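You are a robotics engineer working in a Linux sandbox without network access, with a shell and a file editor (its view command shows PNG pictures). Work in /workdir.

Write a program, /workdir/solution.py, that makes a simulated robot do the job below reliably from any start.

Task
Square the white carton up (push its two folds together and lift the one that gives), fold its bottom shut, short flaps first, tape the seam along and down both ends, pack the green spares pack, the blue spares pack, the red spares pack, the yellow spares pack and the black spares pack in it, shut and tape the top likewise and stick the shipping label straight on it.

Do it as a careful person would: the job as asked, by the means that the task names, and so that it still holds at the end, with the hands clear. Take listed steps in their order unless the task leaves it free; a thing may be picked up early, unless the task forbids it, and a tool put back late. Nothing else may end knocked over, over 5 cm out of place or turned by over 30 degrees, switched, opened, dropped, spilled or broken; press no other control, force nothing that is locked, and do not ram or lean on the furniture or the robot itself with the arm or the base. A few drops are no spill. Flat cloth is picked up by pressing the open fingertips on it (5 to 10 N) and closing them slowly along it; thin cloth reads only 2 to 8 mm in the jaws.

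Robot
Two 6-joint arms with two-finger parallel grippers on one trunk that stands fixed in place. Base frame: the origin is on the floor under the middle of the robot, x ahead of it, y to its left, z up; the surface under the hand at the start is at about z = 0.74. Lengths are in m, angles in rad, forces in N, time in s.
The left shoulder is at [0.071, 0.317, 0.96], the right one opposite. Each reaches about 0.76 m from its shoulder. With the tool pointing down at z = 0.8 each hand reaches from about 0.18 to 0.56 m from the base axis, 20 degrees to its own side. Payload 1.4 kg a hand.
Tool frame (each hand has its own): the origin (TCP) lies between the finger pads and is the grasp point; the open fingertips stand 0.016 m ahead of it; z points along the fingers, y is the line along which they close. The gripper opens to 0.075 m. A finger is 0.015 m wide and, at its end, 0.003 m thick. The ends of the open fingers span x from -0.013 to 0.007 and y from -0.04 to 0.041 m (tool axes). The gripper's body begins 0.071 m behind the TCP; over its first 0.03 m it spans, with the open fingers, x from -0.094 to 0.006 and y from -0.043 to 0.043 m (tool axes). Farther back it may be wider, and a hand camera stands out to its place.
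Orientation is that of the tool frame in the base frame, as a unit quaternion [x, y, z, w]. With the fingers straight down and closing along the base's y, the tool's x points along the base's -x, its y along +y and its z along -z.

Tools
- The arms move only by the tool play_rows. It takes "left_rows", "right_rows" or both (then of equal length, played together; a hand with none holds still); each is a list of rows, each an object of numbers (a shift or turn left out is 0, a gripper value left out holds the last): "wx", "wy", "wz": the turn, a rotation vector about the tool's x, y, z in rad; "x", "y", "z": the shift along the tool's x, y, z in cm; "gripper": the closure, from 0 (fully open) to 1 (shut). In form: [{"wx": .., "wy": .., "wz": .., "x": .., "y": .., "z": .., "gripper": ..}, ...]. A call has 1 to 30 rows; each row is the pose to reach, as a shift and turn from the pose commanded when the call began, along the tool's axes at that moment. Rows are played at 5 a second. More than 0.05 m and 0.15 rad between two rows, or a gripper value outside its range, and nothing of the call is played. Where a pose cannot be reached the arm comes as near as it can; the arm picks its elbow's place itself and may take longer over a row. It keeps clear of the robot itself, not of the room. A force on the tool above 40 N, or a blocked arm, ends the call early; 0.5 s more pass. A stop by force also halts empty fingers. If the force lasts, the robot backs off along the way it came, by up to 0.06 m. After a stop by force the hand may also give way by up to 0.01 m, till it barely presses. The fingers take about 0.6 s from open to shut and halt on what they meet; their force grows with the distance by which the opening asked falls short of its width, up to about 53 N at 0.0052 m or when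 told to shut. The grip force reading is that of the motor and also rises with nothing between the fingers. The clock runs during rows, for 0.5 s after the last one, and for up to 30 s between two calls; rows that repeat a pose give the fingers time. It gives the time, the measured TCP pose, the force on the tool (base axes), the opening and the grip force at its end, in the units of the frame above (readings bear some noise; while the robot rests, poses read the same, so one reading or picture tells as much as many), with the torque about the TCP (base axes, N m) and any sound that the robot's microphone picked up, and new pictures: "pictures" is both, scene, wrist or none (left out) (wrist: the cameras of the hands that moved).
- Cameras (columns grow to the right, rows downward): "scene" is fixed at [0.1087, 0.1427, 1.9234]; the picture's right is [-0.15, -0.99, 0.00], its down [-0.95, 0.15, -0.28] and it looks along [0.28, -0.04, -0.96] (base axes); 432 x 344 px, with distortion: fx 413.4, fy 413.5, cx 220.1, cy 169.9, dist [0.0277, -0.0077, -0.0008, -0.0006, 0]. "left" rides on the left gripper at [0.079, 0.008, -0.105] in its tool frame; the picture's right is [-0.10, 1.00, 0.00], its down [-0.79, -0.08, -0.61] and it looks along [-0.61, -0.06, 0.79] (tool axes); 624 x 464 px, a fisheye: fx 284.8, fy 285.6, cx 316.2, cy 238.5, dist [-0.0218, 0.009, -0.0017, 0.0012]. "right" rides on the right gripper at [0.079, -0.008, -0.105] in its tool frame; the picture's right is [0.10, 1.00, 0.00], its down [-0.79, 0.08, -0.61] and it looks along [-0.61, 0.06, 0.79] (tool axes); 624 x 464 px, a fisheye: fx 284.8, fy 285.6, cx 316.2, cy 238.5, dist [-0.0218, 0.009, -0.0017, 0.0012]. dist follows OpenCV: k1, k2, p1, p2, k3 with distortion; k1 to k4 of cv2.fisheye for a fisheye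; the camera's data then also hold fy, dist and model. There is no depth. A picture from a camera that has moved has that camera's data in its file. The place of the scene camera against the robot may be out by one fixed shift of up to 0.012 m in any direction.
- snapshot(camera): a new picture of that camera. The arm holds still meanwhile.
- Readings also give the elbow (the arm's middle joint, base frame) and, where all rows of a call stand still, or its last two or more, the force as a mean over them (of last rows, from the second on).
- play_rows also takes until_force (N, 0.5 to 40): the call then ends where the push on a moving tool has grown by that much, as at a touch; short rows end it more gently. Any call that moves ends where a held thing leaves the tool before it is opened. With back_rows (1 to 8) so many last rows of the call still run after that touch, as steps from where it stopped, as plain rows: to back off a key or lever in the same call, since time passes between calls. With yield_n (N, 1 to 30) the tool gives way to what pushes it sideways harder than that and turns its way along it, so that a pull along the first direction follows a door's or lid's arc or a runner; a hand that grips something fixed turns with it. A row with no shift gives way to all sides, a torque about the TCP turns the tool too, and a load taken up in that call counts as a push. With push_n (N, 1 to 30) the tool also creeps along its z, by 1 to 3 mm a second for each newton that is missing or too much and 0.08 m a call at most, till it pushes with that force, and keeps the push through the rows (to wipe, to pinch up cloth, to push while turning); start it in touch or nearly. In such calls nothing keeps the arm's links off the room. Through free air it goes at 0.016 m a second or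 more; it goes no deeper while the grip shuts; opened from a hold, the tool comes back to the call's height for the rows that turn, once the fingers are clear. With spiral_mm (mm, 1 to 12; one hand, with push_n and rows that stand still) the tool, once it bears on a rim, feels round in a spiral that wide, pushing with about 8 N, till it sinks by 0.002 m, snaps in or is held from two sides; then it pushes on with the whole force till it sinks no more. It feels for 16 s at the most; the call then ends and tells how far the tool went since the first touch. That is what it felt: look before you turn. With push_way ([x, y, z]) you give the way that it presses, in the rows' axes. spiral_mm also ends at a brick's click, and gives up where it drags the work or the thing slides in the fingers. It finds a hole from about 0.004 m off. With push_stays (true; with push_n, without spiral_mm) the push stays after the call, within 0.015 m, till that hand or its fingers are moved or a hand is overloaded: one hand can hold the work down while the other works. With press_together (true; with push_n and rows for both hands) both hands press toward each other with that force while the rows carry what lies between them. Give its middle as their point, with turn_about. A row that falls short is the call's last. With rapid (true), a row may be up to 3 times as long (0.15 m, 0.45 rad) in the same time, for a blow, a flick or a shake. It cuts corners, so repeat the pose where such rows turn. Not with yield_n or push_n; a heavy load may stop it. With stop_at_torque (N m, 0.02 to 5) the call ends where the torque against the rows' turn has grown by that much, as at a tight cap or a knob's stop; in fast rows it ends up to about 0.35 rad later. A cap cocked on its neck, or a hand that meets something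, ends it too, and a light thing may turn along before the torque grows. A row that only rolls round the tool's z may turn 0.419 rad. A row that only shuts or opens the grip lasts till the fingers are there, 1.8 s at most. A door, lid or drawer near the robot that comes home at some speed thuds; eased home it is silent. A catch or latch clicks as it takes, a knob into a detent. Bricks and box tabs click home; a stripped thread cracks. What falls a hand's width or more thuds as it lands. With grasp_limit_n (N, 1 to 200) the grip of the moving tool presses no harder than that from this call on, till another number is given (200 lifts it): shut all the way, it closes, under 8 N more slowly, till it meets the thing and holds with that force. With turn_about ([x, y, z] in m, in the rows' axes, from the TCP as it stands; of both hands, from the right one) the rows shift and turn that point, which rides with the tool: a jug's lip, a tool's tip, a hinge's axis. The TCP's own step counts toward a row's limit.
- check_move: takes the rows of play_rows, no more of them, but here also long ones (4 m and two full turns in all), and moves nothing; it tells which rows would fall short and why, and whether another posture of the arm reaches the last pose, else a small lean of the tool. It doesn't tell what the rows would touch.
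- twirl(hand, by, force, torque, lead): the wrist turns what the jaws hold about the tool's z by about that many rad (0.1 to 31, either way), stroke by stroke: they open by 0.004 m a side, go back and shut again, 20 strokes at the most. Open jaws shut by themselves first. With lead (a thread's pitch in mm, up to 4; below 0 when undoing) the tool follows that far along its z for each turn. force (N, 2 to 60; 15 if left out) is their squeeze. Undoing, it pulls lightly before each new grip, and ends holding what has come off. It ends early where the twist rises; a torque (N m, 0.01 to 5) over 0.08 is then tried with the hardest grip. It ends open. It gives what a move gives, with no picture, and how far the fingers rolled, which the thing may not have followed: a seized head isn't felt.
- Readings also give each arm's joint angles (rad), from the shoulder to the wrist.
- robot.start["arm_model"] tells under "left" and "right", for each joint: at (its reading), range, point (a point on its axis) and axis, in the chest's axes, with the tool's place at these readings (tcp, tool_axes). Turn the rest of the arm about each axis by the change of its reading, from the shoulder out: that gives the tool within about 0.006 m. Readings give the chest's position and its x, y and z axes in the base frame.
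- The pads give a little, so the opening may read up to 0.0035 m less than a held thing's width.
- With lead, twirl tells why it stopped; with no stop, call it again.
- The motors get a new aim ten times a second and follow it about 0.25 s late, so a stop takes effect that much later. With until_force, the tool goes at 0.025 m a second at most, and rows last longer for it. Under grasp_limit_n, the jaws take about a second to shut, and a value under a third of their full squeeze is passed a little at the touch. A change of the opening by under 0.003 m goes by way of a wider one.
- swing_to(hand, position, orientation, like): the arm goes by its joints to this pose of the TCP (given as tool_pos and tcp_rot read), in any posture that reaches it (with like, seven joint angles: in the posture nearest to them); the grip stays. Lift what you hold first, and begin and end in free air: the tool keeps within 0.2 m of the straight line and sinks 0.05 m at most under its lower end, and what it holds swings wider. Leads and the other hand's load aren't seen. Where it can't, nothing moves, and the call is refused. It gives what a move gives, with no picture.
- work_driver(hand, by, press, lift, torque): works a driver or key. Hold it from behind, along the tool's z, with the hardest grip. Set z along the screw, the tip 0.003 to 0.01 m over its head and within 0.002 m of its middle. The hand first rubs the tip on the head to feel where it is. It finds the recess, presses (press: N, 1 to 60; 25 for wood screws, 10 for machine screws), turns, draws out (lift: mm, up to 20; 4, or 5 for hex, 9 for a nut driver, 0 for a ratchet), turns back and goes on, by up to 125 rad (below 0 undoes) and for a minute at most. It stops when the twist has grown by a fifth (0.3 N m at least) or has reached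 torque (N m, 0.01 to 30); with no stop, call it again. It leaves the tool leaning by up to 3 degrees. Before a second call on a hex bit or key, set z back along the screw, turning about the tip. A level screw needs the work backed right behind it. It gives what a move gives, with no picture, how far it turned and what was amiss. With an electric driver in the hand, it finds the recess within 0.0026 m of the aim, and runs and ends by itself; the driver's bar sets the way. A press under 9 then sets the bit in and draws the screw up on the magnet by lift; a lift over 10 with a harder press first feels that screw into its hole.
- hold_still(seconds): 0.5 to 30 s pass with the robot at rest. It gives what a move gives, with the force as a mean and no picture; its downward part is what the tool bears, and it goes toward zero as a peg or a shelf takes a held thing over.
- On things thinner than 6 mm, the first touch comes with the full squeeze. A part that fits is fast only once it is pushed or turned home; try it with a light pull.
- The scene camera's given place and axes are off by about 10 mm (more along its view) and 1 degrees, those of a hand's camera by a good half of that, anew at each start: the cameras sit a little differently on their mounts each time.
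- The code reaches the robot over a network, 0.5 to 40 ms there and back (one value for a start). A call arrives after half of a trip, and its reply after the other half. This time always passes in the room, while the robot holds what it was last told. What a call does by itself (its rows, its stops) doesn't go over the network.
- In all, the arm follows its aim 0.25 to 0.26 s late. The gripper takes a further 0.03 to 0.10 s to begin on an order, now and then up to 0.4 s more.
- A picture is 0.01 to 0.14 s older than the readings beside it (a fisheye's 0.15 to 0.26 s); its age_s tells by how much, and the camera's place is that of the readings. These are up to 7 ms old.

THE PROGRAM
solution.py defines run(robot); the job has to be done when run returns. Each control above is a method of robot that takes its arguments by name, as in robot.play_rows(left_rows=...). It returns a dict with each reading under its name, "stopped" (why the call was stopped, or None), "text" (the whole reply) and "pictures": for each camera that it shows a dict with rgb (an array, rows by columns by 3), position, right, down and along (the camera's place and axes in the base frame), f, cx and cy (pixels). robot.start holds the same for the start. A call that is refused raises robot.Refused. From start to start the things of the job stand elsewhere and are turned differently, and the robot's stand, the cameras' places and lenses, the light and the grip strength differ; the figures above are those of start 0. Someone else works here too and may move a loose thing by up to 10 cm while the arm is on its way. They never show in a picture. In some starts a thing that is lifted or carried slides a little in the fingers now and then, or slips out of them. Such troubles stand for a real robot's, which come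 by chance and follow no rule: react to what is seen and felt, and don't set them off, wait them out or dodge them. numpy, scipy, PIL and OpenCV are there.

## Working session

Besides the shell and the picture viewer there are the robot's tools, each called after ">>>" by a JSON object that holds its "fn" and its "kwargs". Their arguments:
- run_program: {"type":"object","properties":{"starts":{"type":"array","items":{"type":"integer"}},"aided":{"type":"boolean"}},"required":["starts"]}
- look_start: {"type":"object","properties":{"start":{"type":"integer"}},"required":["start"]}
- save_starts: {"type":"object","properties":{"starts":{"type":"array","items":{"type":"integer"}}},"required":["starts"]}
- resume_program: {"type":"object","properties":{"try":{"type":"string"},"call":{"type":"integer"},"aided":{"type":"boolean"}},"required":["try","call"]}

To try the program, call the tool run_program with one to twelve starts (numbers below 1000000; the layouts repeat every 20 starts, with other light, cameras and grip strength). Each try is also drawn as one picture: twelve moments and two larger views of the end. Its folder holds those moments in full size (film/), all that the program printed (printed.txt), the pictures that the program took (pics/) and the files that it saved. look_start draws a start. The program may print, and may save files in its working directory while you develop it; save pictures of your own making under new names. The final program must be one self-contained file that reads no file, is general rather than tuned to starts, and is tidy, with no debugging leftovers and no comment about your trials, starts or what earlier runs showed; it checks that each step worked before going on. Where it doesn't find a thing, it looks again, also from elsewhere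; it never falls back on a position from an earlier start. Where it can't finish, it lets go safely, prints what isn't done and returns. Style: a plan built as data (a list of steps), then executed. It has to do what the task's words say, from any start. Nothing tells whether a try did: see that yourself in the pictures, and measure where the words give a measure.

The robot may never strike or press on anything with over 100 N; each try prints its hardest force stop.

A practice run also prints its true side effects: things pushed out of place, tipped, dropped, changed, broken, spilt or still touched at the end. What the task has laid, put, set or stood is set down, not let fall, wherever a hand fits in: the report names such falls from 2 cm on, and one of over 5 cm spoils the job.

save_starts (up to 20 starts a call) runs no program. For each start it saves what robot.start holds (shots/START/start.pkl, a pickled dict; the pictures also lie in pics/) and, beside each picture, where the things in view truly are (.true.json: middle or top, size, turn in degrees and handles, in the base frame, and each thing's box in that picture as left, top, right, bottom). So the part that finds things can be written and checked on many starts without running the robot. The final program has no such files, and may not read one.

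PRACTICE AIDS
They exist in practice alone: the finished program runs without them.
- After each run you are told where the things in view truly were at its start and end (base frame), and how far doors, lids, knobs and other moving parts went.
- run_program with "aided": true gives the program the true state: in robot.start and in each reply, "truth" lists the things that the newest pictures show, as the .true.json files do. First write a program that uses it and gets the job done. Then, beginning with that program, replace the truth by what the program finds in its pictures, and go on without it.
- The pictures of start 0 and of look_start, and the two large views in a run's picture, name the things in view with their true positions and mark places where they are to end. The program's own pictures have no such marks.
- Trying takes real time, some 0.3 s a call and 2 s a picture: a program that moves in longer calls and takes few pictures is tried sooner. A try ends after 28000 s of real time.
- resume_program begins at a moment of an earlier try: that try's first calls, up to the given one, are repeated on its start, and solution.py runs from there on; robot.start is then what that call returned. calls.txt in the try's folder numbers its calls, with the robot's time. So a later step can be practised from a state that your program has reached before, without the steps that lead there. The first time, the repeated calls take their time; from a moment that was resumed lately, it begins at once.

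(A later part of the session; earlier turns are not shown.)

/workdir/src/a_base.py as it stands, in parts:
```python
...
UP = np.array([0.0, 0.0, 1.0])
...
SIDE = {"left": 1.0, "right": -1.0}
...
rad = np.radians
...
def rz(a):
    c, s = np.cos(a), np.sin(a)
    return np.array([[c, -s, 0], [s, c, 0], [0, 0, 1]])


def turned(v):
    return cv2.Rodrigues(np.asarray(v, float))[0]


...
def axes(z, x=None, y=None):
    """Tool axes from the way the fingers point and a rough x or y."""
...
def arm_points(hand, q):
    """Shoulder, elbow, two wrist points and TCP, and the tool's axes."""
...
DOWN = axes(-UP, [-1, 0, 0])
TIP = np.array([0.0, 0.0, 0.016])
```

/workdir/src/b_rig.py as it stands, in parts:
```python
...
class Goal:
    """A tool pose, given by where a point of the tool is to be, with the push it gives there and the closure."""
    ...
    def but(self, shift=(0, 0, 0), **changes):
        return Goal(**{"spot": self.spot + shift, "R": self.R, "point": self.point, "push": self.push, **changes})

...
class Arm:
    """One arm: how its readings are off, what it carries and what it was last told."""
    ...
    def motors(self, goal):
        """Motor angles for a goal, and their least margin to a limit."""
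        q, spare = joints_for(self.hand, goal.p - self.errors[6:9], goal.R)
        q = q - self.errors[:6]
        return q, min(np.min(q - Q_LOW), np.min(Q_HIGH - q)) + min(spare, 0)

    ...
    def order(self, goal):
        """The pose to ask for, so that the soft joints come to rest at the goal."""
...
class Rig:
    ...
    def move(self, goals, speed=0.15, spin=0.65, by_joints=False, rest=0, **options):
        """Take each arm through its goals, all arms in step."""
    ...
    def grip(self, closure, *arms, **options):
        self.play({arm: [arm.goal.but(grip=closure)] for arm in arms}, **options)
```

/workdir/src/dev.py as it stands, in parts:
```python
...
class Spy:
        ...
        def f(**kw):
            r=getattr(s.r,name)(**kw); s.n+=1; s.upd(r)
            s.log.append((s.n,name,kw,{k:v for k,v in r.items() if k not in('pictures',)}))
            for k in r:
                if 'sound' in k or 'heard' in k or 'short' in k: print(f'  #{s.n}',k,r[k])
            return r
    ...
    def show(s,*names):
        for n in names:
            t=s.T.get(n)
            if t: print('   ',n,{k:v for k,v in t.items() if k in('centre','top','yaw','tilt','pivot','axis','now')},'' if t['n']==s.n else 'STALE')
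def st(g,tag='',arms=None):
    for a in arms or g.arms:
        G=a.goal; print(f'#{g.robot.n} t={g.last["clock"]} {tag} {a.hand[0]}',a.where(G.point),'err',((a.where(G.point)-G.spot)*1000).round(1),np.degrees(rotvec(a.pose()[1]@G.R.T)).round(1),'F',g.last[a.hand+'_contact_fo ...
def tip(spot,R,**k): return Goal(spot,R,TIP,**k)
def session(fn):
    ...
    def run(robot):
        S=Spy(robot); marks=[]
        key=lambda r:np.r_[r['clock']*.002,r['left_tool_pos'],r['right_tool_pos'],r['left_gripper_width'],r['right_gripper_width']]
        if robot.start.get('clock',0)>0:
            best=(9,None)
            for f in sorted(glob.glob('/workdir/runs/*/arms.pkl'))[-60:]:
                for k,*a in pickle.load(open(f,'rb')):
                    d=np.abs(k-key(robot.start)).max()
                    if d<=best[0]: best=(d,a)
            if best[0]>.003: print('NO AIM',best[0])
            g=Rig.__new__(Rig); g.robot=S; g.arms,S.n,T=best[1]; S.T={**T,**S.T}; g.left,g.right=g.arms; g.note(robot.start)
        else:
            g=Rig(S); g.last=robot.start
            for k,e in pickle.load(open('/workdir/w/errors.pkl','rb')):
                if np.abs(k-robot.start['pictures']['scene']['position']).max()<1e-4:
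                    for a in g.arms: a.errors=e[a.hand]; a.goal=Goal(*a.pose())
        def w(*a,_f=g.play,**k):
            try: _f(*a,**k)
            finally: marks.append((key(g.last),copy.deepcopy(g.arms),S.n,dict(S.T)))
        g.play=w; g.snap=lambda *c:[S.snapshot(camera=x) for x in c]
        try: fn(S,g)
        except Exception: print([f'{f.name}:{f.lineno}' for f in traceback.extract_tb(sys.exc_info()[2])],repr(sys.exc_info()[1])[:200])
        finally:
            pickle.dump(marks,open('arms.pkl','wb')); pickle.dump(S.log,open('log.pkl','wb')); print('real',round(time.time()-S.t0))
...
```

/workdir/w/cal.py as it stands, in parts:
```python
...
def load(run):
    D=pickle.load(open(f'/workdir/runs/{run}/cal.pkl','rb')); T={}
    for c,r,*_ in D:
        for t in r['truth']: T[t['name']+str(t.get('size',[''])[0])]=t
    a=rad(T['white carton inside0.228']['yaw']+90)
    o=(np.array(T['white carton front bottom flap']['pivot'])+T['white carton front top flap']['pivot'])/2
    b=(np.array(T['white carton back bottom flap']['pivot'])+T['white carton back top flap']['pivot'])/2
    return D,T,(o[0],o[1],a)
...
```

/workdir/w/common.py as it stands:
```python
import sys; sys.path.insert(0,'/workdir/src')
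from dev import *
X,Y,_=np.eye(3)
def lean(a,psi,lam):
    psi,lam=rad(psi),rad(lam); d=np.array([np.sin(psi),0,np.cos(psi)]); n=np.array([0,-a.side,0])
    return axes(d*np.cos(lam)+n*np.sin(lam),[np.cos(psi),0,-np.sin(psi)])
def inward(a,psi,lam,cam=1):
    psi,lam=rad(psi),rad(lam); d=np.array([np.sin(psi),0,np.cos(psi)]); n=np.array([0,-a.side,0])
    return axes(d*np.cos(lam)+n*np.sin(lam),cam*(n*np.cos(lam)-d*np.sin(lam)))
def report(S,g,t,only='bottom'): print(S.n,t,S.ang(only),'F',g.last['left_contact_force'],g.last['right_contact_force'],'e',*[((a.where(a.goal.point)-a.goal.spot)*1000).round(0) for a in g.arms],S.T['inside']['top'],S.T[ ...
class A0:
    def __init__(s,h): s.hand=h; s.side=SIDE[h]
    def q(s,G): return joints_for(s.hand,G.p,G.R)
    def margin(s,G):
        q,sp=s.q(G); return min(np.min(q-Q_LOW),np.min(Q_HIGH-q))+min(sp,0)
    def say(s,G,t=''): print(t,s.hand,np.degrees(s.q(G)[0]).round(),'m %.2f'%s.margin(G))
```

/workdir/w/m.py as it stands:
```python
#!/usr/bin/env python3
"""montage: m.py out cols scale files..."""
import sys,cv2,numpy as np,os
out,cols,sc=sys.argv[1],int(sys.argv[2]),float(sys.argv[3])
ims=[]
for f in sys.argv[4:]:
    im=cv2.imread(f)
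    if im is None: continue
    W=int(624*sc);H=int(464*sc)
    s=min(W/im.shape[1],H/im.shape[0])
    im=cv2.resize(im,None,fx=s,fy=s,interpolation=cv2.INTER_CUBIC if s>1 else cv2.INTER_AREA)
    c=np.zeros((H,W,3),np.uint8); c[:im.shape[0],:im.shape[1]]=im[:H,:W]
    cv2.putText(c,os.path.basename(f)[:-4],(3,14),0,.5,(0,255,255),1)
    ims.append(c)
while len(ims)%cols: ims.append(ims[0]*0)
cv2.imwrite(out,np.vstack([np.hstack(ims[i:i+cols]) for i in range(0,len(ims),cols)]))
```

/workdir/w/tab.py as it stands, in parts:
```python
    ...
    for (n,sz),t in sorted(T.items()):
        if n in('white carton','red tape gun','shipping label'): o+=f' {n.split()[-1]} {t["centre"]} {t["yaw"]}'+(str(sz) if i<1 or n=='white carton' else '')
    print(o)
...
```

```bash
cd /workdir; cat > w/t.py <<'E'
from common import *
L,R=A0('left'),A0('right')
def m(a,Gs): return min(a.margin(G) for G in Gs)
for cx in (.42,.46):
 for cy in (0,-.05):
  for yaw in (0,10,20,30):
    Q=rz(rad(yaw)); o=[]
    for z in (.9265,.842):
        c=np.array([cx,cy,z])
        def pin(s,al,lam,cam): return Goal(c+Q@(np.array([s*.087,.102,0])+(-s*X*np.sin(rad(al))+UP*np.cos(rad(al)))*.064),Q@inward(L,180-s*al,lam,cam))
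        for s in(1,-1):
            b=max((m(L,[pin(s,al,lam,cam) for al in(0,25,50,72)]),lam,cam) for lam in range(40,95,5) for cam in(1,-1)); o.append('%5.2f %d %+d'%b)
    c=np.array([cx,cy,.876])
    o+=['%5.2f'%min(m(a,[tip(c+Q@Y*a.side*.125,Q@inward(a,psi,55))]) for a in(L,R)) for psi in(117,207)]
    print(cx,cy,yaw,' | '.join(o))
E
cd w; python3 t.py
```

```text
0.42 0 0  0.43 60 -1 |  0.04 90 -1 |  0.29 70 +1 | -0.01 85 -1 |  0.48 |  0.30
0.42 0 10  0.35 40 -1 |  0.15 85 -1 |  0.03 40 -1 |  0.13 65 -1 |  0.16 | -0.07
0.42 0 20  0.35 40 -1 |  0.28 80 -1 |  0.05 40 -1 |  0.20 75 -1 | -0.13 | -0.81
0.42 0 30  0.40 40 -1 |  0.36 75 -1 |  0.16 40 -1 |  0.28 65 -1 | -0.37 | -2.14
0.42 -0.05 0  0.48 55 -1 |  0.17 90 -1 |  0.17 50 +1 |  0.10 85 -1 |  0.37 |  0.14
0.42 -0.05 10  0.47 40 -1 |  0.29 85 -1 |  0.14 40 -1 |  0.22 80 -1 |  0.12 | -0.20
0.42 -0.05 20  0.50 40 -1 |  0.35 75 -1 |  0.20 40 -1 |  0.27 70 -1 | -0.09 | -0.94
0.42 -0.05 30  0.57 40 -1 |  0.47 70 -1 |  0.33 40 -1 |  0.34 60 -1 | -0.20 | -2.17
0.46 0 0  0.35 60 +1 |  0.04 90 -1 |  0.35 60 +1 |  0.04 90 -1 |  0.48 |  0.17
0.46 0 10  0.46 50 -1 |  0.22 90 -1 |  0.14 40 -1 |  0.14 85 -1 |  0.30 | -0.34
0.46 0 20  0.47 40 -1 |  0.28 85 -1 |  0.14 40 -1 |  0.19 75 -1 |  0.05 | -1.79
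0.46 0 30  0.51 40 -1 |  0.41 75 -1 |  0.22 40 -1 |  0.31 70 -1 | -0.14 | -3.22
0.46 -0.05 0  0.45 65 -1 |  0.15 90 -1 |  0.26 40 -1 |  0.09 90 -1 |  0.38 |  0.01
0.46 -0.05 10  0.52 50 -1 |  0.27 85 -1 |  0.23 40 -1 |  0.19 80 -1 |  0.25 | -0.52
0.46 -0.05 20  0.58 40 -1 |  0.40 80 -1 |  0.26 40 -1 |  0.32 75 -1 |  0.06 | -1.91
0.46 -0.05 30  0.67 40 -1 |  0.46 70 -1 |  0.36 40 -1 |  0.38 65 -1 | -0.05 | -3.24
```

```bash
cd /workdir; cat > solution.py <<'E'
import sys; sys.path.insert(0,'/workdir/w')
from common import *
@session
def run(S,g):
    L,R=g.arms; c=np.array([.441,.001,.9265]); Q=np.eye(3); rep=lambda t:report(S,g,t)
    def G(p,Rr,point=TIP,push=(0,0,0),**k): return Goal(c+Q@p,Q@Rr,point,Q@push,**k)
    def on(s,al,y,r,d=0): return np.array([s*(.087-r*np.sin(rad(al))+d*np.cos(rad(al))),y,r*np.cos(rad(al))+d*np.sin(rad(al))])
    def pinch(s,al,out=0,d=0,**k): return G(on(s,al,.102+out,.064,d),inward(L,180-s*(al+min(al/5,3)),50 if s>0 else 80,-1),(0,0,0),**k)
    g.move({a:a.goal.but(Y*a.side*.14+UP*.05) for a in g.arms})
    g.move({L:pinch(1,0,.07,grip=.3),R:G([-.02,-.2,.14],lean(R,150,20),grip=0)},by_joints=True)
    g.move({L:pinch(1,0)},speed=.08); g.grip(1,L)
    c=np.array([.46,-.04,.9265]); Q=rz(rad(18))
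    hold=G([-.04,0,-.026],lean(R,165,0))
    g.move({L:pinch(1,0),R:G([-.04,-.03,.11],lean(R,150,10))},speed=.06); rep('dragged')
    g.move({R:[hold.but(UP*.06),hold.but(push=-4*UP)]},speed=.08); rep('ready')
    g.move({L:[pinch(1,al,push=-2*UP) for al in(20,40,55)]},speed=.05); rep(55)
    g.move({R:[hold.but(UP*.06),G([-.04,-.03,.11],lean(R,150,10))]},speed=.1); rep('up')
    def press(al,d=0,f=0,**k): return G(on(1,al,-.05,.06,.004+d),inward(R,170,35,-1),push=-UP*f,**k)
    g.move({R:press(70,.06,grip=1),L:pinch(1,70,push=-2*UP)},by_joints=True); rep('round')
    g.move({R:[press(70,.01),press(70,0,4)]},speed=.06); rep('both')
    g.move({L:pinch(1,70,0,.003,grip=.82)},rest=2); g.move({L:pinch(1,70,.06,.003)},speed=.08); rep('out')
    g.move({R:[press(90,0,10)],L:pinch(1,60,.08,.003,grip=.3)},speed=.05); rep('flat')
    g.move({L:pinch(-1,0,.07)},by_joints=True,rest=2); g.snap('scene','left')
    g.move({L:pinch(-1,0)},speed=.08); g.grip(1,L); rep('near')
    for al in(20,40,55,70): g.move({L:pinch(-1,al)},speed=.05); rep(al)
    def seam(a,y,z,f=0,**k): return G([0,y,.004+z],inward(a,172,40,-1),push=-UP*f,**k)
    g.move({R:[press(90,.055),seam(R,-.04,.055,grip=.2),seam(R,-.04,.04),seam(R,-.04,.02,8)]},speed=.06); rep('straddle'); g.snap('scene','left')
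    g.move({L:pinch(-1,70,0,.003,grip=.82)},rest=2); g.move({L:pinch(-1,70,.06,.003)},speed=.08); rep('out')
    g.move({R:seam(R,-.04,0,18)},speed=.05); rep('flat')
    g.move({L:seam(L,.17,.06,grip=.4)},by_joints=True); g.move({L:[seam(L,.09,.02),seam(L,.09,0),seam(L,.09,0,10)]},speed=.07); rep('held')
    g.move({R:[seam(R,-.04,.04),seam(R,-.24,.06)]},speed=.1); rep('away'); g.snap('scene','left')
    a=rad(-75); h=Goal(np.array([0.29,-0.33,0.769])+rz(a)[:,0]*.015,rz(a+np.pi)@DOWN)
    g.move({R:h.but(UP*.1,grip=0)},by_joints=True); g.move({R:h},speed=.08); g.grip(1,R)
    R.load=(3.8,np.array([.07,0,0])); g.move({R:h.but(UP*.2)},rest=2)
    ROL=np.array([0.187,0.03,0.0])
    def gun(y,z,gam,f=(0,0,0)): return G([.004,y,z],axes(X,[0,np.sin(rad(gam)),-np.cos(rad(gam))]),ROL,f)
    g.move({R:[gun(-.27,0,0)]},by_joints=True,rest=2)
    g.move({R:[gun(-.17,-.055,10)]},rest=2); st(g,'hover',[R])
    g.snap('scene','left','right'); S.show('red tape gun')
E
```

```text
(no output)
```

>>> {"fn": "resume_program", "kwargs": {"try": "026_start0", "call": 80, "aided": true}}

```text
start 0: the program ran to its end; ended at 135 s after 8 calls; force stops 0; side effects: ship carton back bottom is still touched; ship carton front bottom is still touched; picture: runs/037_start0/film.png
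truly, at the start (base frame, m): white carton middle [0.366, 0.153, 0.742], turned -73.0 degrees; spares pack middle [0.649, 0.178, 0.76], turned 89.0 degrees; white carton inside top [0.323, 0.14, 0.828], turned -73.0 degrees; spares pack middle [0.455, 0.547, 0.756], turned 20.0 degrees; spares pack middle [0.442, 0.365, 0.753], turned -110.0 degrees; spares pack middle [0.551, 0.447, 0.755], turned -124.0 degrees; spares pack middle [0.594, 0.312, 0.752], turned -43.0 degrees; shipping label middle [0.622, -0.415, 0.815], turned -126.0 degrees; white carton back bottom flap middle [0.324, -0.037, 0.752], turned to 0.0 degrees (shut 90.0, open 0.0); white carton back wall middle [0.414, -0.01, 0.752], turned to 178.0 degrees (shut 90.0, open 0.0); white carton front bottom flap middle [0.276, 0.126, 0.742], turned to 0.0 degrees (shut 90.0, open 0.0); white carton left bottom flap middle [0.269, 0.161, 0.749], turned to 0.0 degrees (shut 90.0, open 0.0); white carton back top flap middle [0.504, 0.017, 0.752], turned to 0.0 degrees (shut 90.0, open 0.0); white carton left wall middle [0.356, 0.187, 0.749], turned to 2.0 degrees (shut 90.0, open 0.0); white carton front top flap middle [0.456, 0.18, 0.742], turned to 0.0 degrees (shut 90.0, open 0.0); red tape gun middle [0.463, -0.256, 0.769], turned 2.0 degrees
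truly, at the end (base frame, m): white carton middle [0.377, -0.056, 0.876], turned -71.0 degrees; spares pack middle [0.649, 0.178, 0.76], turned 89.0 degrees; white carton inside top [0.459, -0.028, 0.921], turned -71.0 degrees; spares pack middle [0.455, 0.547, 0.756], turned 20.0 degrees; spares pack middle [0.442, 0.365, 0.753], turned -110.0 degrees; spares pack middle [0.551, 0.447, 0.755], turned -124.0 degrees; spares pack middle [0.594, 0.312, 0.752], turned -43.0 degrees; shipping label middle [0.622, -0.415, 0.815], turned -126.0 degrees; white carton left bottom flap middle [0.433, 0.043, 0.926], turned to 86.3 degrees (shut 90.0, open 0.0); white carton left wall middle [0.421, 0.084, 0.876], turned to 87.7 degrees (shut 90.0, open 0.0); white carton front bottom flap middle [0.375, -0.057, 0.97], turned to -2.9 degrees (shut 90.0, open 0.0); white carton back bottom flap middle [0.509, -0.018, 0.951], turned to 56.8 degrees (shut 90.0, open 0.0); white carton back wall middle [0.543, -0.007, 0.876], turned to 92.3 degrees (shut 90.0, open 0.0); white carton right bottom flap middle [0.487, -0.106, 0.915], turned to 100.8 degrees (shut 90.0, open 0.0); white carton left top flap middle [0.421, 0.084, 0.787], turned to -0.0 degrees (shut 90.0, open 0.0); white carton right wall middle [0.5, -0.147, 0.876], turned to 87.7 degrees (shut 90.0, open 0.0)
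truly, parts that move: white carton back bottom flap turns from 90 (shut) to 0 (open) degrees: 0 at the start, 0 to 56.8 on the way, 56.8 at the end; white carton back wall turns from 90 (shut) to 0 (open) degrees: 178 at the start, 90 to 178 on the way, 92.3 at the end; white carton front bottom flap turns from 90 (shut) to 0 (open) degrees: 0 at the start, -3.7 to 0.1 on the way, -2.9 at the end; white carton left bottom flap turns from 90 (shut) to 0 (open) degrees: 0 at the start, 0 to 86.3 on the way, 86.3 at the end; white carton back top flap turns from 90 (shut) to 0 (open) degrees: 0 at the start, 0 to 0 on the way, 0 at the end; white carton left wall turns from 90 (shut) to 0 (open) degrees: 2 at the start, 2 to 90 on the way, 87.7 at the end; white carton front top flap turns from 90 (shut) to 0 (open) degrees: 0 at the start, -3.7 to 1 on the way, -3.7 at the end; white carton right bottom flap turns from 90 (shut) to 0 (open) degrees: 80.8 at the start, 80.7 to 114.4 on the way, 100.8 at the end
85 dragged  bbf=0 bw=92 fbf=0 lbf=83 lw=88 rbf=81 rw=88 F [3.9, 0.9, 2.4] [-4.0, -2.1, -3.5] e [-2. -0.  0.] [1. 1. 0.] [0.453, -0.03, 0.921] -73.0
86 ready  bbf=0 bw=92 fbf=0 lbf=84 lw=88 rbf=111 rw=88 F [3.3, -0.1, 1.0] [-0.7, -0.2, 2.6] e [-1. -0.  0.] [-6. -7. -3.] [0.453, -0.031, 0.921] -73.0
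87 55  bbf=53 bw=92 fbf=-4 lbf=85 lw=87 rbf=114 rw=87 F [1.9, 1.4, 9.4] [-4.2, -0.6, -0.4] e [3. 4. 2.] [-14. -13.  -6.] [0.46, -0.026, 0.923] -71.0
88 up  bbf=57 bw=92 fbf=-3 lbf=86 lw=88 rbf=102 rw=88 F [-0.2, 1.0, 3.8] [3.1, 1.3, 2.3] e [ 1.  3. -2.] [-0. -1. -2.] [0.459, -0.028, 0.921] -71.0
['run:57', 'run:19', 'move:134', 'w:54', 'play:139', 'order:77'] Trouble('the right hand does not reach [ 0.515 -0.075  1.007]')
real 15
```

```bash
cd /workdir; cat > w/dry.py <<'E'
"""dry.py [try call]: runs solution.py on an echo robot, prints small reach margins"""
import sys,pickle,copy,importlib.util,traceback,io,contextlib,os
sys.path[:0]=['/workdir/src','/workdir/w']
from dev import *
import b_rig
class Echo:
    class Refused(Exception): pass
    def __init__(s,start): s.start=start; s.r={k:v for k,v in start.items()}
    def play_rows(s,**kw):
        for h in SIDE:
            if h+'_rows' in kw:
                rows=kw[h+'_rows']; w=rows[-1]; R=Rot.from_quat(s.r[h+'_tcp_rot']).as_matrix()
                s.r[h+'_tool_pos']=np.array(s.r[h+'_tool_pos'])+R@[w.get(k,0)/100 for k in'xyz']; s.r[h+'_tcp_rot']=Rot.from_matrix(R@turned([w.get('w'+k,0) for k in'xyz'])).as_quat()
        s.r['clock']+=len(rows)/5+.5; return dict(s.r,stopped=None)
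    def swing_to(s,hand,position,orientation,**k): s.r[hand+'_tool_pos']=position; s.r[hand+'_tcp_rot']=orientation; return dict(s.r,stopped=None)
    def snapshot(s,**k): return dict(s.r,stopped=None)
    hold_still=snapshot
start=pickle.load(open('/workdir/shots/0/start.pkl','rb'))
if len(sys.argv)>2:
    for n,name,kw,r in pickle.load(open(f'/workdir/runs/{sys.argv[1]}/log.pkl','rb')):
        if n<=int(sys.argv[2]) and 'clock' in r: start.update(r)
low={}; order=b_rig.Arm.order
def spy(arm,goal):
    q,m=arm.motors(goal); f=[f for f in traceback.extract_stack() if f.filename.endswith('solution.py')][0]; k=(f.lineno,arm.hand)
    if m<low.get(k,(.15,))[0]: low[k]=(round(m,2),np.degrees(q).round(),goal.spot)
    try: return order(arm,goal)
    except Trouble: P,R=arm_points(arm.hand,q); return P[4],R
b_rig.Arm.order=spy
sp=importlib.util.spec_from_file_location('s','/workdir/solution.py'); m=importlib.util.module_from_spec(sp); sp.loader.exec_module(m)
os.chdir('/tmp'); o=io.StringIO(); E=Echo(start)
with contextlib.redirect_stdout(o): m.run(E)
print(*o.getvalue().splitlines()[-2:],sep='\n'); print('sim seconds',round(E.r['clock']-start['clock']))
for k,v in low.items(): print(k,*v)
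E
cat > solution.py <<'E'
import sys; sys.path.insert(0,'/workdir/w')
from common import *
@session
def run(S,g):
    L,R=g.arms; c=np.array([.441,.001,.9265]); Q=np.eye(3); rep=lambda t:report(S,g,t)
    def G(p,Rr,point=TIP,push=(0,0,0),**k): return Goal(c+Q@p,Q@Rr,point,Q@push,**k)
    def on(s,al,y,r,d=0): return np.array([s*(.087-r*np.sin(rad(al))+d*np.cos(rad(al))),y,r*np.cos(rad(al))+d*np.sin(rad(al))])
    def pinch(s,al,out=0,d=0,**k): return G(on(s,al,.102+out,.064,d),inward(L,180-s*(al+min(al/5,3)),50 if s>0 else 80,-1),(0,0,0),**k)
    g.move({a:a.goal.but(Y*a.side*.14+UP*.03) for a in g.arms})
    g.move({L:pinch(1,0,.07,grip=.3)},by_joints=True)
    g.move({L:pinch(1,0)},speed=.08); g.grip(1,L)
    c=np.array([.46,-.04,.9265]); Q=rz(rad(18))
    g.move({L:pinch(1,0)},speed=.06); rep('dragged')
    for al in(20,40,55): g.move({L:pinch(1,al,push=-2*UP)},speed=.05); rep(al)
    RR=rz(rad(-30))@inward(R,180,40,-1)
    def press(al,d=0,f=0,**k): return G(on(1,al,-.05,.06,.004+d),RR,push=-UP*f,**k)
    g.move({R:press(70,.04,grip=1),L:pinch(1,70,push=-2*UP)}); rep('round')
    g.move({R:[press(70,.01),press(70,0,4)]},speed=.06); rep('both')
    g.move({L:pinch(1,70,0,.003,grip=.82)},rest=2); g.move({L:pinch(1,70,.06,.003)},speed=.08); rep('out')
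    g.move({R:[press(90,0,10)],L:pinch(1,60,.08,.003,grip=.3)},speed=.05); rep('flat')
    g.move({L:pinch(-1,0,.05)},by_joints=True,rest=2); g.snap('scene','left')
    g.move({L:pinch(-1,0)},speed=.08); g.grip(1,L); rep('near')
    for al in(20,40,55,70): g.move({L:pinch(-1,al)},speed=.05); rep(al)
    def seam(a,y,z,f=0,**k): return G([0,y,.004+z],inward(a,180,40,-1) if a is L else RR,push=-UP*f,**k)
    g.move({R:[press(90,.055),seam(R,-.04,.055,grip=0),seam(R,-.04,.04),seam(R,-.04,.02,8)]},speed=.06); rep('straddle'); g.snap('scene','left')
    g.move({L:pinch(-1,70,0,.003,grip=.82)},rest=2); g.move({L:pinch(-1,70,.05,.003)},speed=.08); rep('out')
    g.move({R:seam(R,-.04,0,18)},speed=.05); rep('flat')
    g.move({L:seam(L,.17,.06,grip=.4)},by_joints=True); g.move({L:[seam(L,.09,.02),seam(L,.09,0),seam(L,.09,0,10)]},speed=.07); rep('held')
    g.move({R:[seam(R,-.04,.04),seam(R,-.2,.04).but(-X*.06)]},speed=.1); rep('away'); g.snap('scene','left')
    a=rad(-75); h=Goal(np.array([0.29,-0.33,0.769])+rz(a)[:,0]*.015,rz(a+np.pi)@DOWN)
    g.move({R:h.but(UP*.1,grip=0)},by_joints=True); g.move({R:h},speed=.08); g.grip(1,R)
    R.load=(3.8,np.array([.07,0,0])); g.move({R:h.but(UP*.2)},rest=2)
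    ROL=np.array([0.187,0.03,0.0])
    def gun(y,z,gam,f=(0,0,0)): return G([.004,y,z],axes(X,[0,np.sin(rad(gam)),-np.cos(rad(gam))]),ROL,f)
    g.move({R:[gun(-.27,0,0)]},by_joints=True,rest=2)
    g.move({R:[gun(-.17,-.055,10)]},rest=2); st(g,'hover',[R])
    g.snap('scene','left','right'); S.show('red tape gun')
E
python3 w/dry.py 026_start0 80
```

```text
    red tape gun {'centre': [0.322, -0.383, 0.769], 'yaw': -74.0, 'tilt': 0} STALE
real 0
sim seconds 54
(10, 'left') -0.06 [-3. 51. 35. 91. 50. 84.] [0.528 0.173 0.99 ]
(11, 'left') -0.01 [-5. 50. 37. 88. 50. 81.] [0.528 0.159 0.99 ]
```

```bash
cd /workdir; sed -i 's/50 if s>0 else 80/62 if s>0 else 80/' solution.py; python3 w/dry.py 026_start0 80
```

```text
    red tape gun {'centre': [0.322, -0.383, 0.769], 'yaw': -74.0, 'tilt': 0} STALE
real 0
sim seconds 54
(10, 'left') -0.03 [ 0. 50. 42. 89. 62. 89.] [0.528 0.173 0.99 ]
(11, 'left') 0.06 [-1. 48. 45. 85. 62. 86.] [0.528 0.159 0.99 ]
```

>>> {"fn": "resume_program", "kwargs": {"try": "026_start0", "call": 80, "aided": true}}

```text
start 0: the program ran to its end; ended at 174 s after 42 calls; force stops 0; side effects: ship carton back bottom is still touched; ship gun is still touched; picture: runs/038_start0/film.png
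truly, at the start (base frame, m): white carton middle [0.366, 0.153, 0.742], turned -73.0 degrees; spares pack middle [0.649, 0.178, 0.76], turned 89.0 degrees; white carton inside top [0.323, 0.14, 0.828], turned -73.0 degrees; spares pack middle [0.455, 0.547, 0.756], turned 20.0 degrees; spares pack middle [0.442, 0.365, 0.753], turned -110.0 degrees; spares pack middle [0.551, 0.447, 0.755], turned -124.0 degrees; spares pack middle [0.594, 0.312, 0.752], turned -43.0 degrees; shipping label middle [0.622, -0.415, 0.815], turned -126.0 degrees; white carton back bottom flap middle [0.324, -0.037, 0.752], turned to 0.0 degrees (shut 90.0, open 0.0); white carton back wall middle [0.414, -0.01, 0.752], turned to 178.0 degrees (shut 90.0, open 0.0); white carton front bottom flap middle [0.276, 0.126, 0.742], turned to 0.0 degrees (shut 90.0, open 0.0); white carton left bottom flap middle [0.269, 0.161, 0.749], turned to 0.0 degrees (shut 90.0, open 0.0); white carton back top flap middle [0.504, 0.017, 0.752], turned to 0.0 degrees (shut 90.0, open 0.0); white carton left wall middle [0.356, 0.187, 0.749], turned to 2.0 degrees (shut 90.0, open 0.0); white carton front top flap middle [0.456, 0.18, 0.742], turned to 0.0 degrees (shut 90.0, open 0.0); red tape gun middle [0.463, -0.256, 0.769], turned 2.0 degrees
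truly, at the end (base frame, m): white carton middle [0.331, -0.051, 0.876], turned -92.0 degrees; spares pack middle [0.649, 0.178, 0.76], turned 89.0 degrees; white carton inside top [0.417, -0.054, 0.921], turned -92.0 degrees; spares pack middle [0.455, 0.547, 0.756], turned 20.0 degrees; spares pack middle [0.442, 0.365, 0.753], turned -110.0 degrees; spares pack middle [0.551, 0.447, 0.755], turned -124.0 degrees; spares pack middle [0.594, 0.312, 0.752], turned -43.0 degrees; shipping label middle [0.622, -0.415, 0.815], turned -126.0 degrees; white carton left bottom flap middle [0.421, 0.026, 0.923], turned to 90.2 degrees (shut 90.0, open 0.0); white carton left wall middle [0.422, 0.069, 0.876], turned to 90.4 degrees (shut 90.0, open 0.0); red tape gun middle [0.583, -0.252, 1.005], turned 38.0 degrees; white carton back bottom flap middle [0.461, -0.054, 0.927], turned to 90.3 degrees (shut 90.0, open 0.0); white carton back wall middle [0.504, -0.056, 0.876], turned to 89.6 degrees (shut 90.0, open 0.0); white carton front bottom flap middle [0.331, -0.051, 0.97], turned to 0.1 degrees (shut 90.0, open 0.0); white carton left top flap middle [0.422, 0.069, 0.786], turned to -0.0 degrees (shut 90.0, open 0.0); white carton right bottom flap middle [0.414, -0.132, 0.923], turned to 90.1 degrees (shut 90.0, open 0.0)
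truly, parts that move: white carton back bottom flap turns from 90 (shut) to 0 (open) degrees: 0 at the start, -0.7 to 90.7 on the way, 90.3 at the end; white carton back wall turns from 90 (shut) to 0 (open) degrees: 178 at the start, 89.1 to 178 on the way, 89.6 at the end; white carton front bottom flap turns from 90 (shut) to 0 (open) degrees: 0 at the start, 0 to 0.1 on the way, 0.1 at the end; white carton left bottom flap turns from 90 (shut) to 0 (open) degrees: 0 at the start, 0 to 97.9 on the way, 90.2 at the end; white carton back top flap turns from 90 (shut) to 0 (open) degrees: 0 at the start, -1.7 to 0.8 on the way, 0.8 at the end; white carton left wall turns from 90 (shut) to 0 (open) degrees: 2 at the start, 2 to 90.9 on the way, 90.4 at the end; white carton front top flap turns from 90 (shut) to 0 (open) degrees: 0 at the start, 0 to 0 on the way, 0 at the end; white carton right bottom flap turns from 90 (shut) to 0 (open) degrees: 80.8 at the start, 80.8 to 96 on the way, 90.1 at the end
  1. -2.] [0.424, -0.05, 0.92] -75.0
88 55  bbf=26 bw=90 fbf=0 lbf=85 lw=90 rbf=83 rw=90 F [-2.2, 6.5, 18.8] [-1.5, 0.8, -1.0] e [ -4. -12.  16.] [-2.  1. -2.] [0.427, -0.057, 0.92] -72.0
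89 round  bbf=71 bw=89 fbf=0 lbf=89 lw=91 rbf=88 rw=91 F [-0.4, 0.1, 3.3] [-6.4, -2.9, -2.4] e [-3. -2. -2.] [5. 3. 2.] [0.462, -0.041, 0.921] -67.0
90 both  bbf=72 bw=89 fbf=0 lbf=89 lw=91 rbf=88 rw=91 F [-1.5, 0.1, 1.5] [4.4, 1.1, 5.0] e [-2. -2. -2.] [ 5.  1. -1.] [0.463, -0.041, 0.921] -67.0
92 out  bbf=68 bw=89 fbf=0 lbf=89 lw=91 rbf=88 rw=91 F [0.5, -0.9, -2.3] [-2.4, -0.3, 3.1] e [-0.  3. -3.] [7. 1. 0.] [0.459, -0.042, 0.921] -67.0
93 flat  bbf=39 bw=89 lbf=87 lw=91 rbf=85 rw=91 F [1.1, -0.8, -2.2] [1.7, 1.0, 4.5] e [4. 2. 8.] [ -8. -12. -15.] [0.387, -0.067, 0.921] -76.0
98 near  bbf=40 bw=89 fbf=0 lbf=87 lw=91 rbf=85 rw=91 F [-1.0, 1.1, -0.8] [1.8, 0.7, 3.1] e [ 2. -1.  1.] [ -8. -12. -16.] [0.387, -0.067, 0.921] -76.0
99 20  bbf=40 bw=89 fbf=0 lbf=87 lw=91 rbf=85 rw=91 F [-3.2, 0.5, 0.9] [3.2, 0.9, 4.2] e [ 1.  2. -2.] [ -8. -12. -16.] [0.387, -0.068, 0.921] -76.0
100 40  bbf=40 bw=89 fbf=0 lbf=87 lw=91 rbf=86 rw=91 F [-4.3, 0.0, 2.3] [-2.7, -0.3, -0.7] e [-2.  0.  4.] [ -5. -13. -16.] [0.391, -0.066, 0.921] -78.0
101 55  bbf=54 bw=89 fbf=0 lbf=88 lw=91 rbf=87 rw=91 F [-5.4, 2.7, 5.1] [-0.7, -2.4, 0.2] e [-3.  0.  5.] [ -1. -17. -16.] [0.403, -0.058, 0.921] -86.0
102 70  bbf=72 bw=89 fbf=0 lbf=89 lw=91 rbf=88 rw=91 F [-4.2, 3.3, 5.8] [0.9, -2.6, 0.5] e [-7.  1.  4.] [  2. -19. -16.] [0.41, -0.053, 0.921] -91.0
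103 straddle  bbf=82 bw=89 fbf=0 lbf=89 lw=91 rbf=89 rw=91 F [-0.6, 1.2, 0.8] [3.3, 0.9, 4.9] e [-1.  0.  3.] [-11.  -6. -11.] [0.41, -0.053, 0.921] -92.0
107 out  bbf=83 bw=89 fbf=0 lbf=90 lw=91 rbf=89 rw=91 F [2.2, -0.6, -1.8] [3.9, 0.8, 5.0] e [ 2.  1. -1.] [-11.  -7. -13.] [0.41, -0.053, 0.921] -92.0
108 flat  bbf=90 bw=90 fbf=0 lbf=90 lw=90 rbf=90 rw=90 F [2.9, -1.4, -2.1] [-0.4, -5.0, 24.9] e [ 1.  1. -1.] [-17.  -9. -11.] [0.408, -0.053, 0.921] -92.0
110 held  bbf=91 bw=90 fbf=0 lbf=98 lw=90 rbf=96 rw=90 F [-3.6, 4.4, 19.3] [1.1, -6.3, 25.6] e [-2.  3. -2.] [-14.  -9. -11.] [0.41, -0.053, 0.921] -92.0
111 away  bbf=90 bw=90 fbf=0 lbf=91 lw=90 rbf=90 rw=90 F [-2.5, 2.8, 16.4] [-4.6, 0.0, -1.3] e [ 3.  3. -3.] [1. 0. 1.] [0.416, -0.054, 0.921] -92.0
#119 t=174.1 hover r [ 0.512 -0.2    0.866] err [-3.9  0.7 -5.5] [ 0.2  1.4 -0.1] F [0.4, 0.1, -1.4] w 0.0218 m 0.68
    red tape gun {'centre': [0.583, -0.252, 1.005], 'yaw': 38.0, 'tilt': 115} 
real 48
```

```bash
cd /workdir; head -5 runs/038_start0/printed.txt; python3 w/m.py w/a.png 4 .6 runs/038_start0/film/0[1-4]*.png runs/038_start0/pics/*_scene.png
```

```text
85 dragged  bbf=-1 bw=92 fbf=0 lbf=83 lw=88 rbf=81 rw=88 F [4.7, 0.4, 0.3] [-1.1, 0.7, -0.9] e [-4. -2. -1.] [-2.  1. -2.] [0.447, -0.032, 0.921] -74.0
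86 20  bbf=19 bw=90 fbf=0 lbf=83 lw=90 rbf=82 rw=90 F [0.8, 1.5, 6.9] [-1.3, 0.8, -1.0] e [-7. -1. -2.] [-2.  1. -2.] [0.446, -0.039, 0.921] -73.0
87 40  bbf=22 bw=90 fbf=0 lbf=84 lw=90 rbf=82 rw=90 F [-2.1, 5.9, 18.3] [-1.3, 0.0, 0.2] e [-9. -9.  6.] [-2.  1. -2.] [0.424, -0.05, 0.92] -75.0
88 55  bbf=26 bw=90 fbf=0 lbf=85 lw=90 rbf=83 rw=90 F [-2.2, 6.5, 18.8] [-1.5, 0.8, -1.0] e [ -4. -12.  16.] [-2.  1. -2.] [0.427, -0.057, 0.92] -72.0
89 round  bbf=71 bw=89 fbf=0 lbf=89 lw=91 rbf=88 rw=91 F [-0.4, 0.1, 3.3] [-6.4, -2.9, -2.4] e [-3. -2. -2.] [5. 3. 2.] [0.462, -0.041, 0.921] -67.0
```

View /workdir/w/a.png

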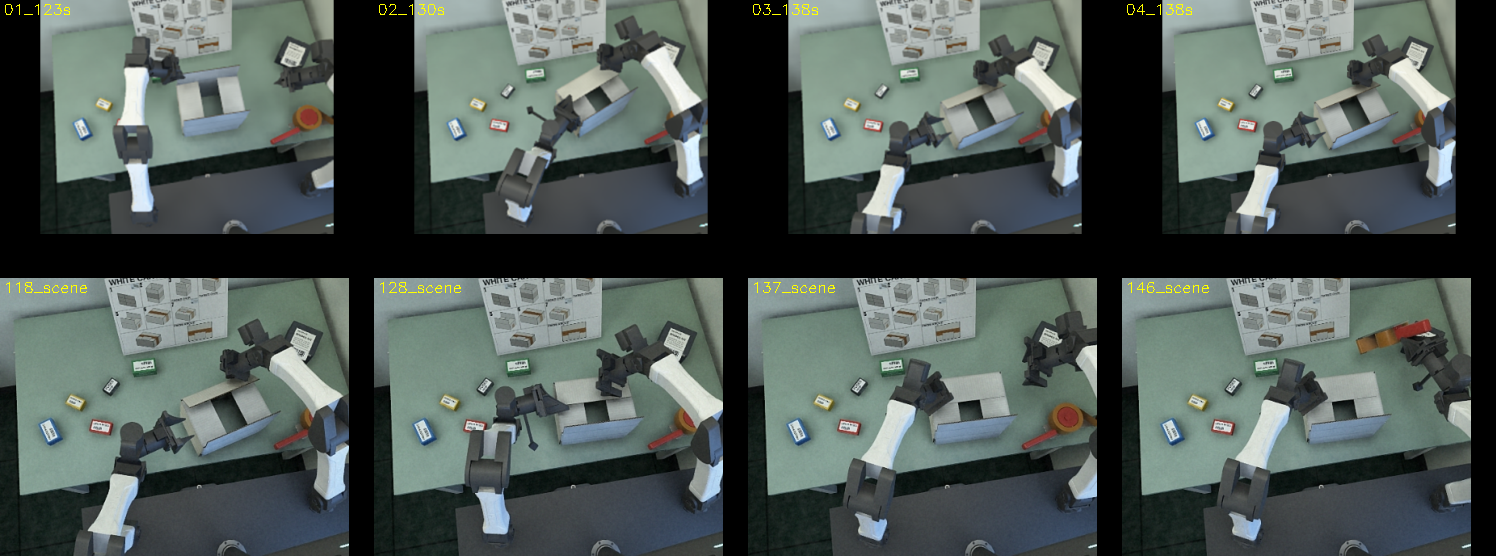

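```bash
cd /workdir; cp solution.py w/exp_long.py; cat > solution.py <<'E'
import sys; sys.path.insert(0,'/workdir/w')
from common import *
@session
def run(S,g):
    L,R=g.arms; c=np.array([.46,-.04,.9265]); Q=rz(rad(18)); rep=lambda t:report(S,g,t)
    def G(p,Rr,point=TIP,push=(0,0,0),**k): return Goal(c+Q@p,Q@Rr,point,Q@push,**k)
    def on(s,al,y,r,d=0): return np.array([s*(.087-r*np.sin(rad(al))+d*np.cos(rad(al))),y,r*np.cos(rad(al))+d*np.sin(rad(al))])
    RR=rz(rad(-30))@inward(R,180,40,-1)
    def press(al,d=0,f=0,**k): return G(on(1,al,-.05,.06,.004+d),RR,push=-UP*f,**k)
    g.snap('left','right','scene'); rep('')
    for al,f in((74,5),(78,6),(82,8),(86,9),(90,10)):
        g.move({R:press(al,0,f)},speed=.05); g.snap('left','right','scene'); rep(al)
E
```

```text
(no output)
```

>>> {"fn": "resume_program", "kwargs": {"try": "038_start0", "call": 92, "aided": true}}

```text
start 0: the program ran to its end; ended at 138 s after 23 calls; force stops 0; side effects: ship carton back is still touched; ship carton back bottom is still touched; picture: runs/039_start0/film.png
truly, at the start (base frame, m): white carton middle [0.366, 0.153, 0.742], turned -73.0 degrees; spares pack middle [0.649, 0.178, 0.76], turned 89.0 degrees; white carton inside top [0.323, 0.14, 0.828], turned -73.0 degrees; spares pack middle [0.455, 0.547, 0.756], turned 20.0 degrees; spares pack middle [0.442, 0.365, 0.753], turned -110.0 degrees; spares pack middle [0.551, 0.447, 0.755], turned -124.0 degrees; spares pack middle [0.594, 0.312, 0.752], turned -43.0 degrees; shipping label middle [0.622, -0.415, 0.815], turned -126.0 degrees; white carton back bottom flap middle [0.324, -0.037, 0.752], turned to 0.0 degrees (shut 90.0, open 0.0); white carton back wall middle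 [0.414, -0.01, 0.752], turned to 178.0 degrees (shut 90.0, open 0.0); white carton front bottom flap middle [0.276, 0.126, 0.742], turned to 0.0 degrees (shut 90.0, open 0.0); white carton left bottom flap middle [0.269, 0.161, 0.749], turned to 0.0 degrees (shut 90.0, open 0.0); white carton back top flap middle [0.504, 0.017, 0.752], turned to 0.0 degrees (shut 90.0, open 0.0); white carton left wall middle [0.356, 0.187, 0.749], turned to 2.0 degrees (shut 90.0, open 0.0); white carton front top flap middle [0.456, 0.18, 0.742], turned to 0.0 degrees (shut 90.0, open 0.0); red tape gun middle [0.463, -0.256, 0.769], turned 2.0 degrees
truly, at the end (base frame, m): white carton middle [0.319, -0.088, 0.876], turned -73.0 degrees; spares pack middle [0.649, 0.178, 0.76], turned 89.0 degrees; white carton inside top [0.403, -0.063, 0.921], turned -73.0 degrees; spares pack middle [0.455, 0.547, 0.756], turned 20.0 degrees; spares pack middle [0.442, 0.365, 0.753], turned -110.0 degrees; spares pack middle [0.551, 0.447, 0.755], turned -124.0 degrees; spares pack middle [0.594, 0.312, 0.752], turned -43.0 degrees; shipping label middle [0.622, -0.415, 0.815], turned -126.0 degrees; white carton back bottom flap middle [0.458, -0.044, 0.959], turned to 41.4 degrees (shut 90.0, open 0.0); white carton back wall middle [0.485, -0.036, 0.876], turned to 89.3 degrees (shut 90.0, open 0.0); white carton right bottom flap middle [0.425, -0.138, 0.926], turned to 85.7 degrees (shut 90.0, open 0.0); white carton left wall middle [0.367, 0.055, 0.876], turned to 90.7 degrees (shut 90.0, open 0.0); white carton right wall middle [0.438, -0.179, 0.876], turned to 90.7 degrees (shut 90.0, open 0.0); white carton left bottom flap middle [0.38, 0.013, 0.925], turned to 87.4 degrees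 (shut 90.0, open 0.0); white carton back top flap middle [0.486, -0.035, 0.783], turned to -1.8 degrees (shut 90.0, open 0.0); white carton front bottom flap middle [0.32, -0.088, 0.97], turned to 0.1 degrees (shut 90.0, open 0.0)
truly, parts that move: white carton back bottom flap turns from 90 (shut) to 0 (open) degrees: 0 at the start, -0.7 to 71.9 on the way, 41.4 at the end; white carton back wall turns from 90 (shut) to 0 (open) degrees: 178 at the start, 89.2 to 178 on the way, 89.3 at the end; white carton front bottom flap turns from 90 (shut) to 0 (open) degrees: 0 at the start, 0 to 0.1 on the way, 0.1 at the end; white carton left bottom flap turns from 90 (shut) to 0 (open) degrees: 0 at the start, 0 to 89 on the way, 87.4 at the end; white carton back top flap turns from 90 (shut) to 0 (open) degrees: 0 at the start, -2.3 to 0 on the way, -1.8 at the end; white carton left wall turns from 90 (shut) to 0 (open) degrees: 2 at the start, 2 to 90.8 on the way, 90.7 at the end; white carton front top flap turns from 90 (shut) to 0 (open) degrees: 0 at the start, 0 to 0 on the way, 0 at the end; white carton right bottom flap turns from 90 (shut) to 0 (open) degrees: 80.8 at the start, 80.8 to 88.4 on the way, 85.7 at the end
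95   bbf=68 bw=89 fbf=0 lbf=89 lw=91 rbf=88 rw=91 F [1.9, -0.9, -1.8] [-2.3, -0.7, 0.8] e [ 0.  3. -3.] [7. 1. 0.] [0.459, -0.042, 0.921] -67.0
99 74  bbf=48 bw=89 fbf=0 lbf=88 lw=91 rbf=86 rw=91 F [1.1, -1.7, -1.4] [2.3, -2.0, 7.7] e [-1.  2. -2.] [ 5.  0. -3.] [0.422, -0.057, 0.921] -71.0
103 78  bbf=47 bw=89 fbf=0 lbf=88 lw=91 rbf=86 rw=91 F [2.6, -1.7, -1.1] [4.2, 2.0, 5.9] e [-1.  2. -2.] [ 7. -0. -3.] [0.42, -0.058, 0.921] -71.0
107 82  bbf=40 bw=89 fbf=0 lbf=87 lw=91 rbf=86 rw=91 F [2.7, -1.4, -2.1] [2.0, 0.0, 6.4] e [-1.  2. -2.] [ 4. -2. -5.] [0.408, -0.062, 0.921] -72.0
111 86  bbf=41 bw=89 fbf=0 lbf=87 lw=91 rbf=86 rw=91 F [1.7, -0.8, -2.4] [4.5, 0.3, 8.8] e [-1.  2. -2.] [ 1. -5. -7.] [0.402, -0.063, 0.921] -73.0
115 90  bbf=41 bw=89 fbf=0 lbf=87 lw=91 rbf=86 rw=91 F [1.6, -1.1, -2.5] [0.3, -0.4, 12.0] e [-1.  2. -2.] [ 1. -4. -4.] [0.403, -0.063, 0.921] -73.0
real 18
```

```bash
cd /workdir; d=$(ls -d runs/* | tail -1); python3 w/m.py w/a.png 4 .6 $(ls $d/pics/*_left.png | head -4) $(ls $d/pics/*_right.png | head -4)
```

```text
(no output)
```

View /workdir/w/a.png

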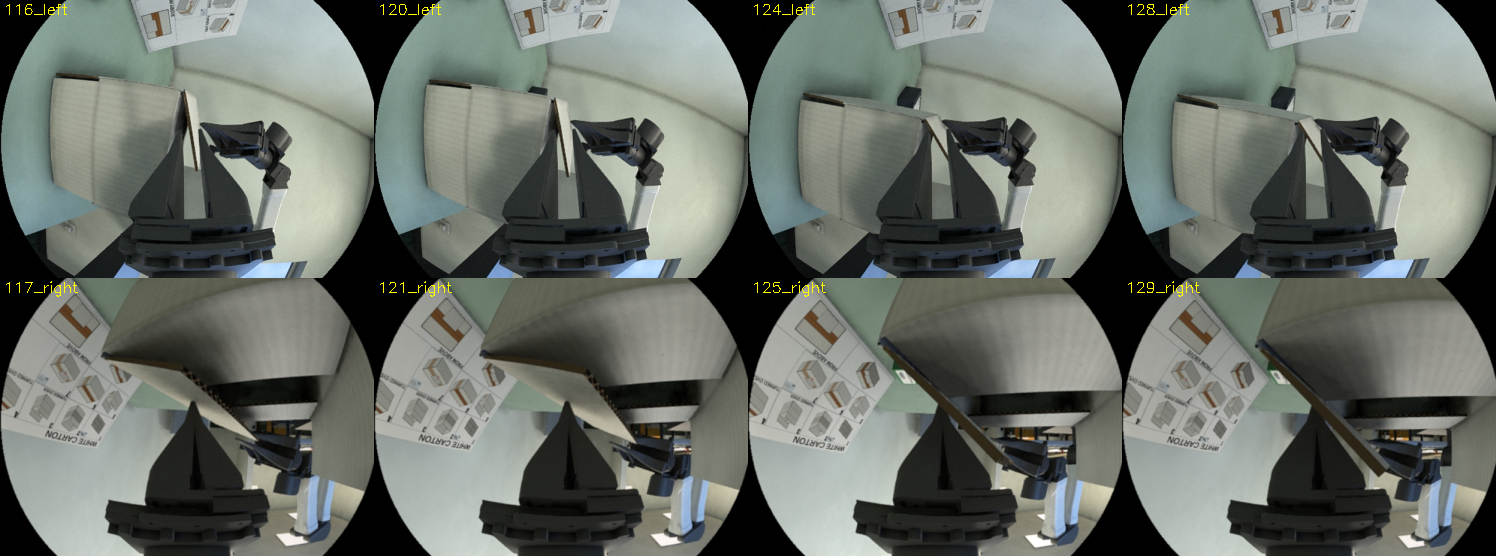

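```bash
cd /workdir; cat > solution.py <<'E'
import sys; sys.path.insert(0,'/workdir/w')
from common import *
@session
def run(S,g):
    L,R=g.arms; c=np.array([.47,-.04,.9265]); Q=rz(rad(18)); rep=lambda t:report(S,g,t)
    def G(p,Rr,point=TIP,push=(0,0,0),**k): return Goal(c+Q@p,Q@Rr,point,Q@push,**k)
    def on(s,al,y,r,d=0): return np.array([s*(.087-r*np.sin(rad(al))+d*np.cos(rad(al))),y,r*np.cos(rad(al))+d*np.sin(rad(al))])
    def pinch(s,al,out=0,d=0,**k): return G(on(s,al,(.102 if s>0 else .11)+out,.064,d),inward(L,180-s*al,*((45,1) if s>0 else (80,-1))),(0,0,0),**k)
    def find():
        nonlocal c,Q
        g.snap('scene'); T=S.T['inside']; c=np.r_[T['top'][:2],.9265]; Q=rz(rad(T['yaw']+90))
    g.move({R:Goal([.36,-.25,.97],DOWN)},by_joints=True)
    g.move({L:pinch(1,58,push=-2*UP)},speed=.06); rep('dragged')
    for al in(80,42): g.move({L:pinch(1,al,push=-UP*(al>50)*3)},speed=.05); rep(al)
    g.grip(.5,L); g.move({L:pinch(1,42,.07)},speed=.08); rep('out')
    g.move({L:pinch(1,42,.12).but(UP*.05)}); find()
    g.move({L:pinch(-1,0,.09).but(UP*.03)},by_joints=True); g.move({L:pinch(-1,0,.05)},rest=2); g.snap('scene','left')
    g.move({L:pinch(-1,0)},speed=.08); g.grip(1,L); rep('near')
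    for al in(30,60,83,47): g.move({L:pinch(-1,al)},speed=.05); rep(al)
    g.grip(.5,L); g.move({L:pinch(-1,47,.06)},speed=.08); rep('out'); find()
    def seam(y,z,f=0,**k): return G([0,y,.004+z],inward(L,180,40,-1),push=-UP*f,**k)
    g.move({L:seam(.17,.085,grip=0)},by_joints=True); g.move({L:seam(.09,.085)},rest=2); g.snap('left')
    for z,f in((.05,0),(.035,8),(.02,14),(0,20),(0,10)): g.move({L:seam(.09,z,f)},speed=.05); rep(z)
    g.snap('scene','left'); find()
    a=rad(-75); h=Goal(np.array([0.29,-0.33,0.769])+rz(a)[:,0]*.015,rz(a+np.pi)@DOWN)
    g.move({R:h.but(UP*.1,grip=0)},by_joints=True); g.move({R:h},speed=.08); g.grip(1,R)
    R.load=(3.8,np.array([.07,0,0])); g.move({R:h.but(UP*.2)},rest=2)
    ROL=np.array([0.187,0.03,0.0])
    def gun(y,z,gam,f=(0,0,0)): return G([.004,y,z],axes(X,[0,np.sin(rad(gam)),-np.cos(rad(gam))]),ROL,f)
    g.move({R:[gun(-.27,0,0)]},by_joints=True,rest=2)
    g.move({R:[gun(-.17,-.055,10)]},rest=2); st(g,'hover',[R])
    g.snap('scene','left','right'); S.show('red tape gun')
E
```

```text
(no output)
```

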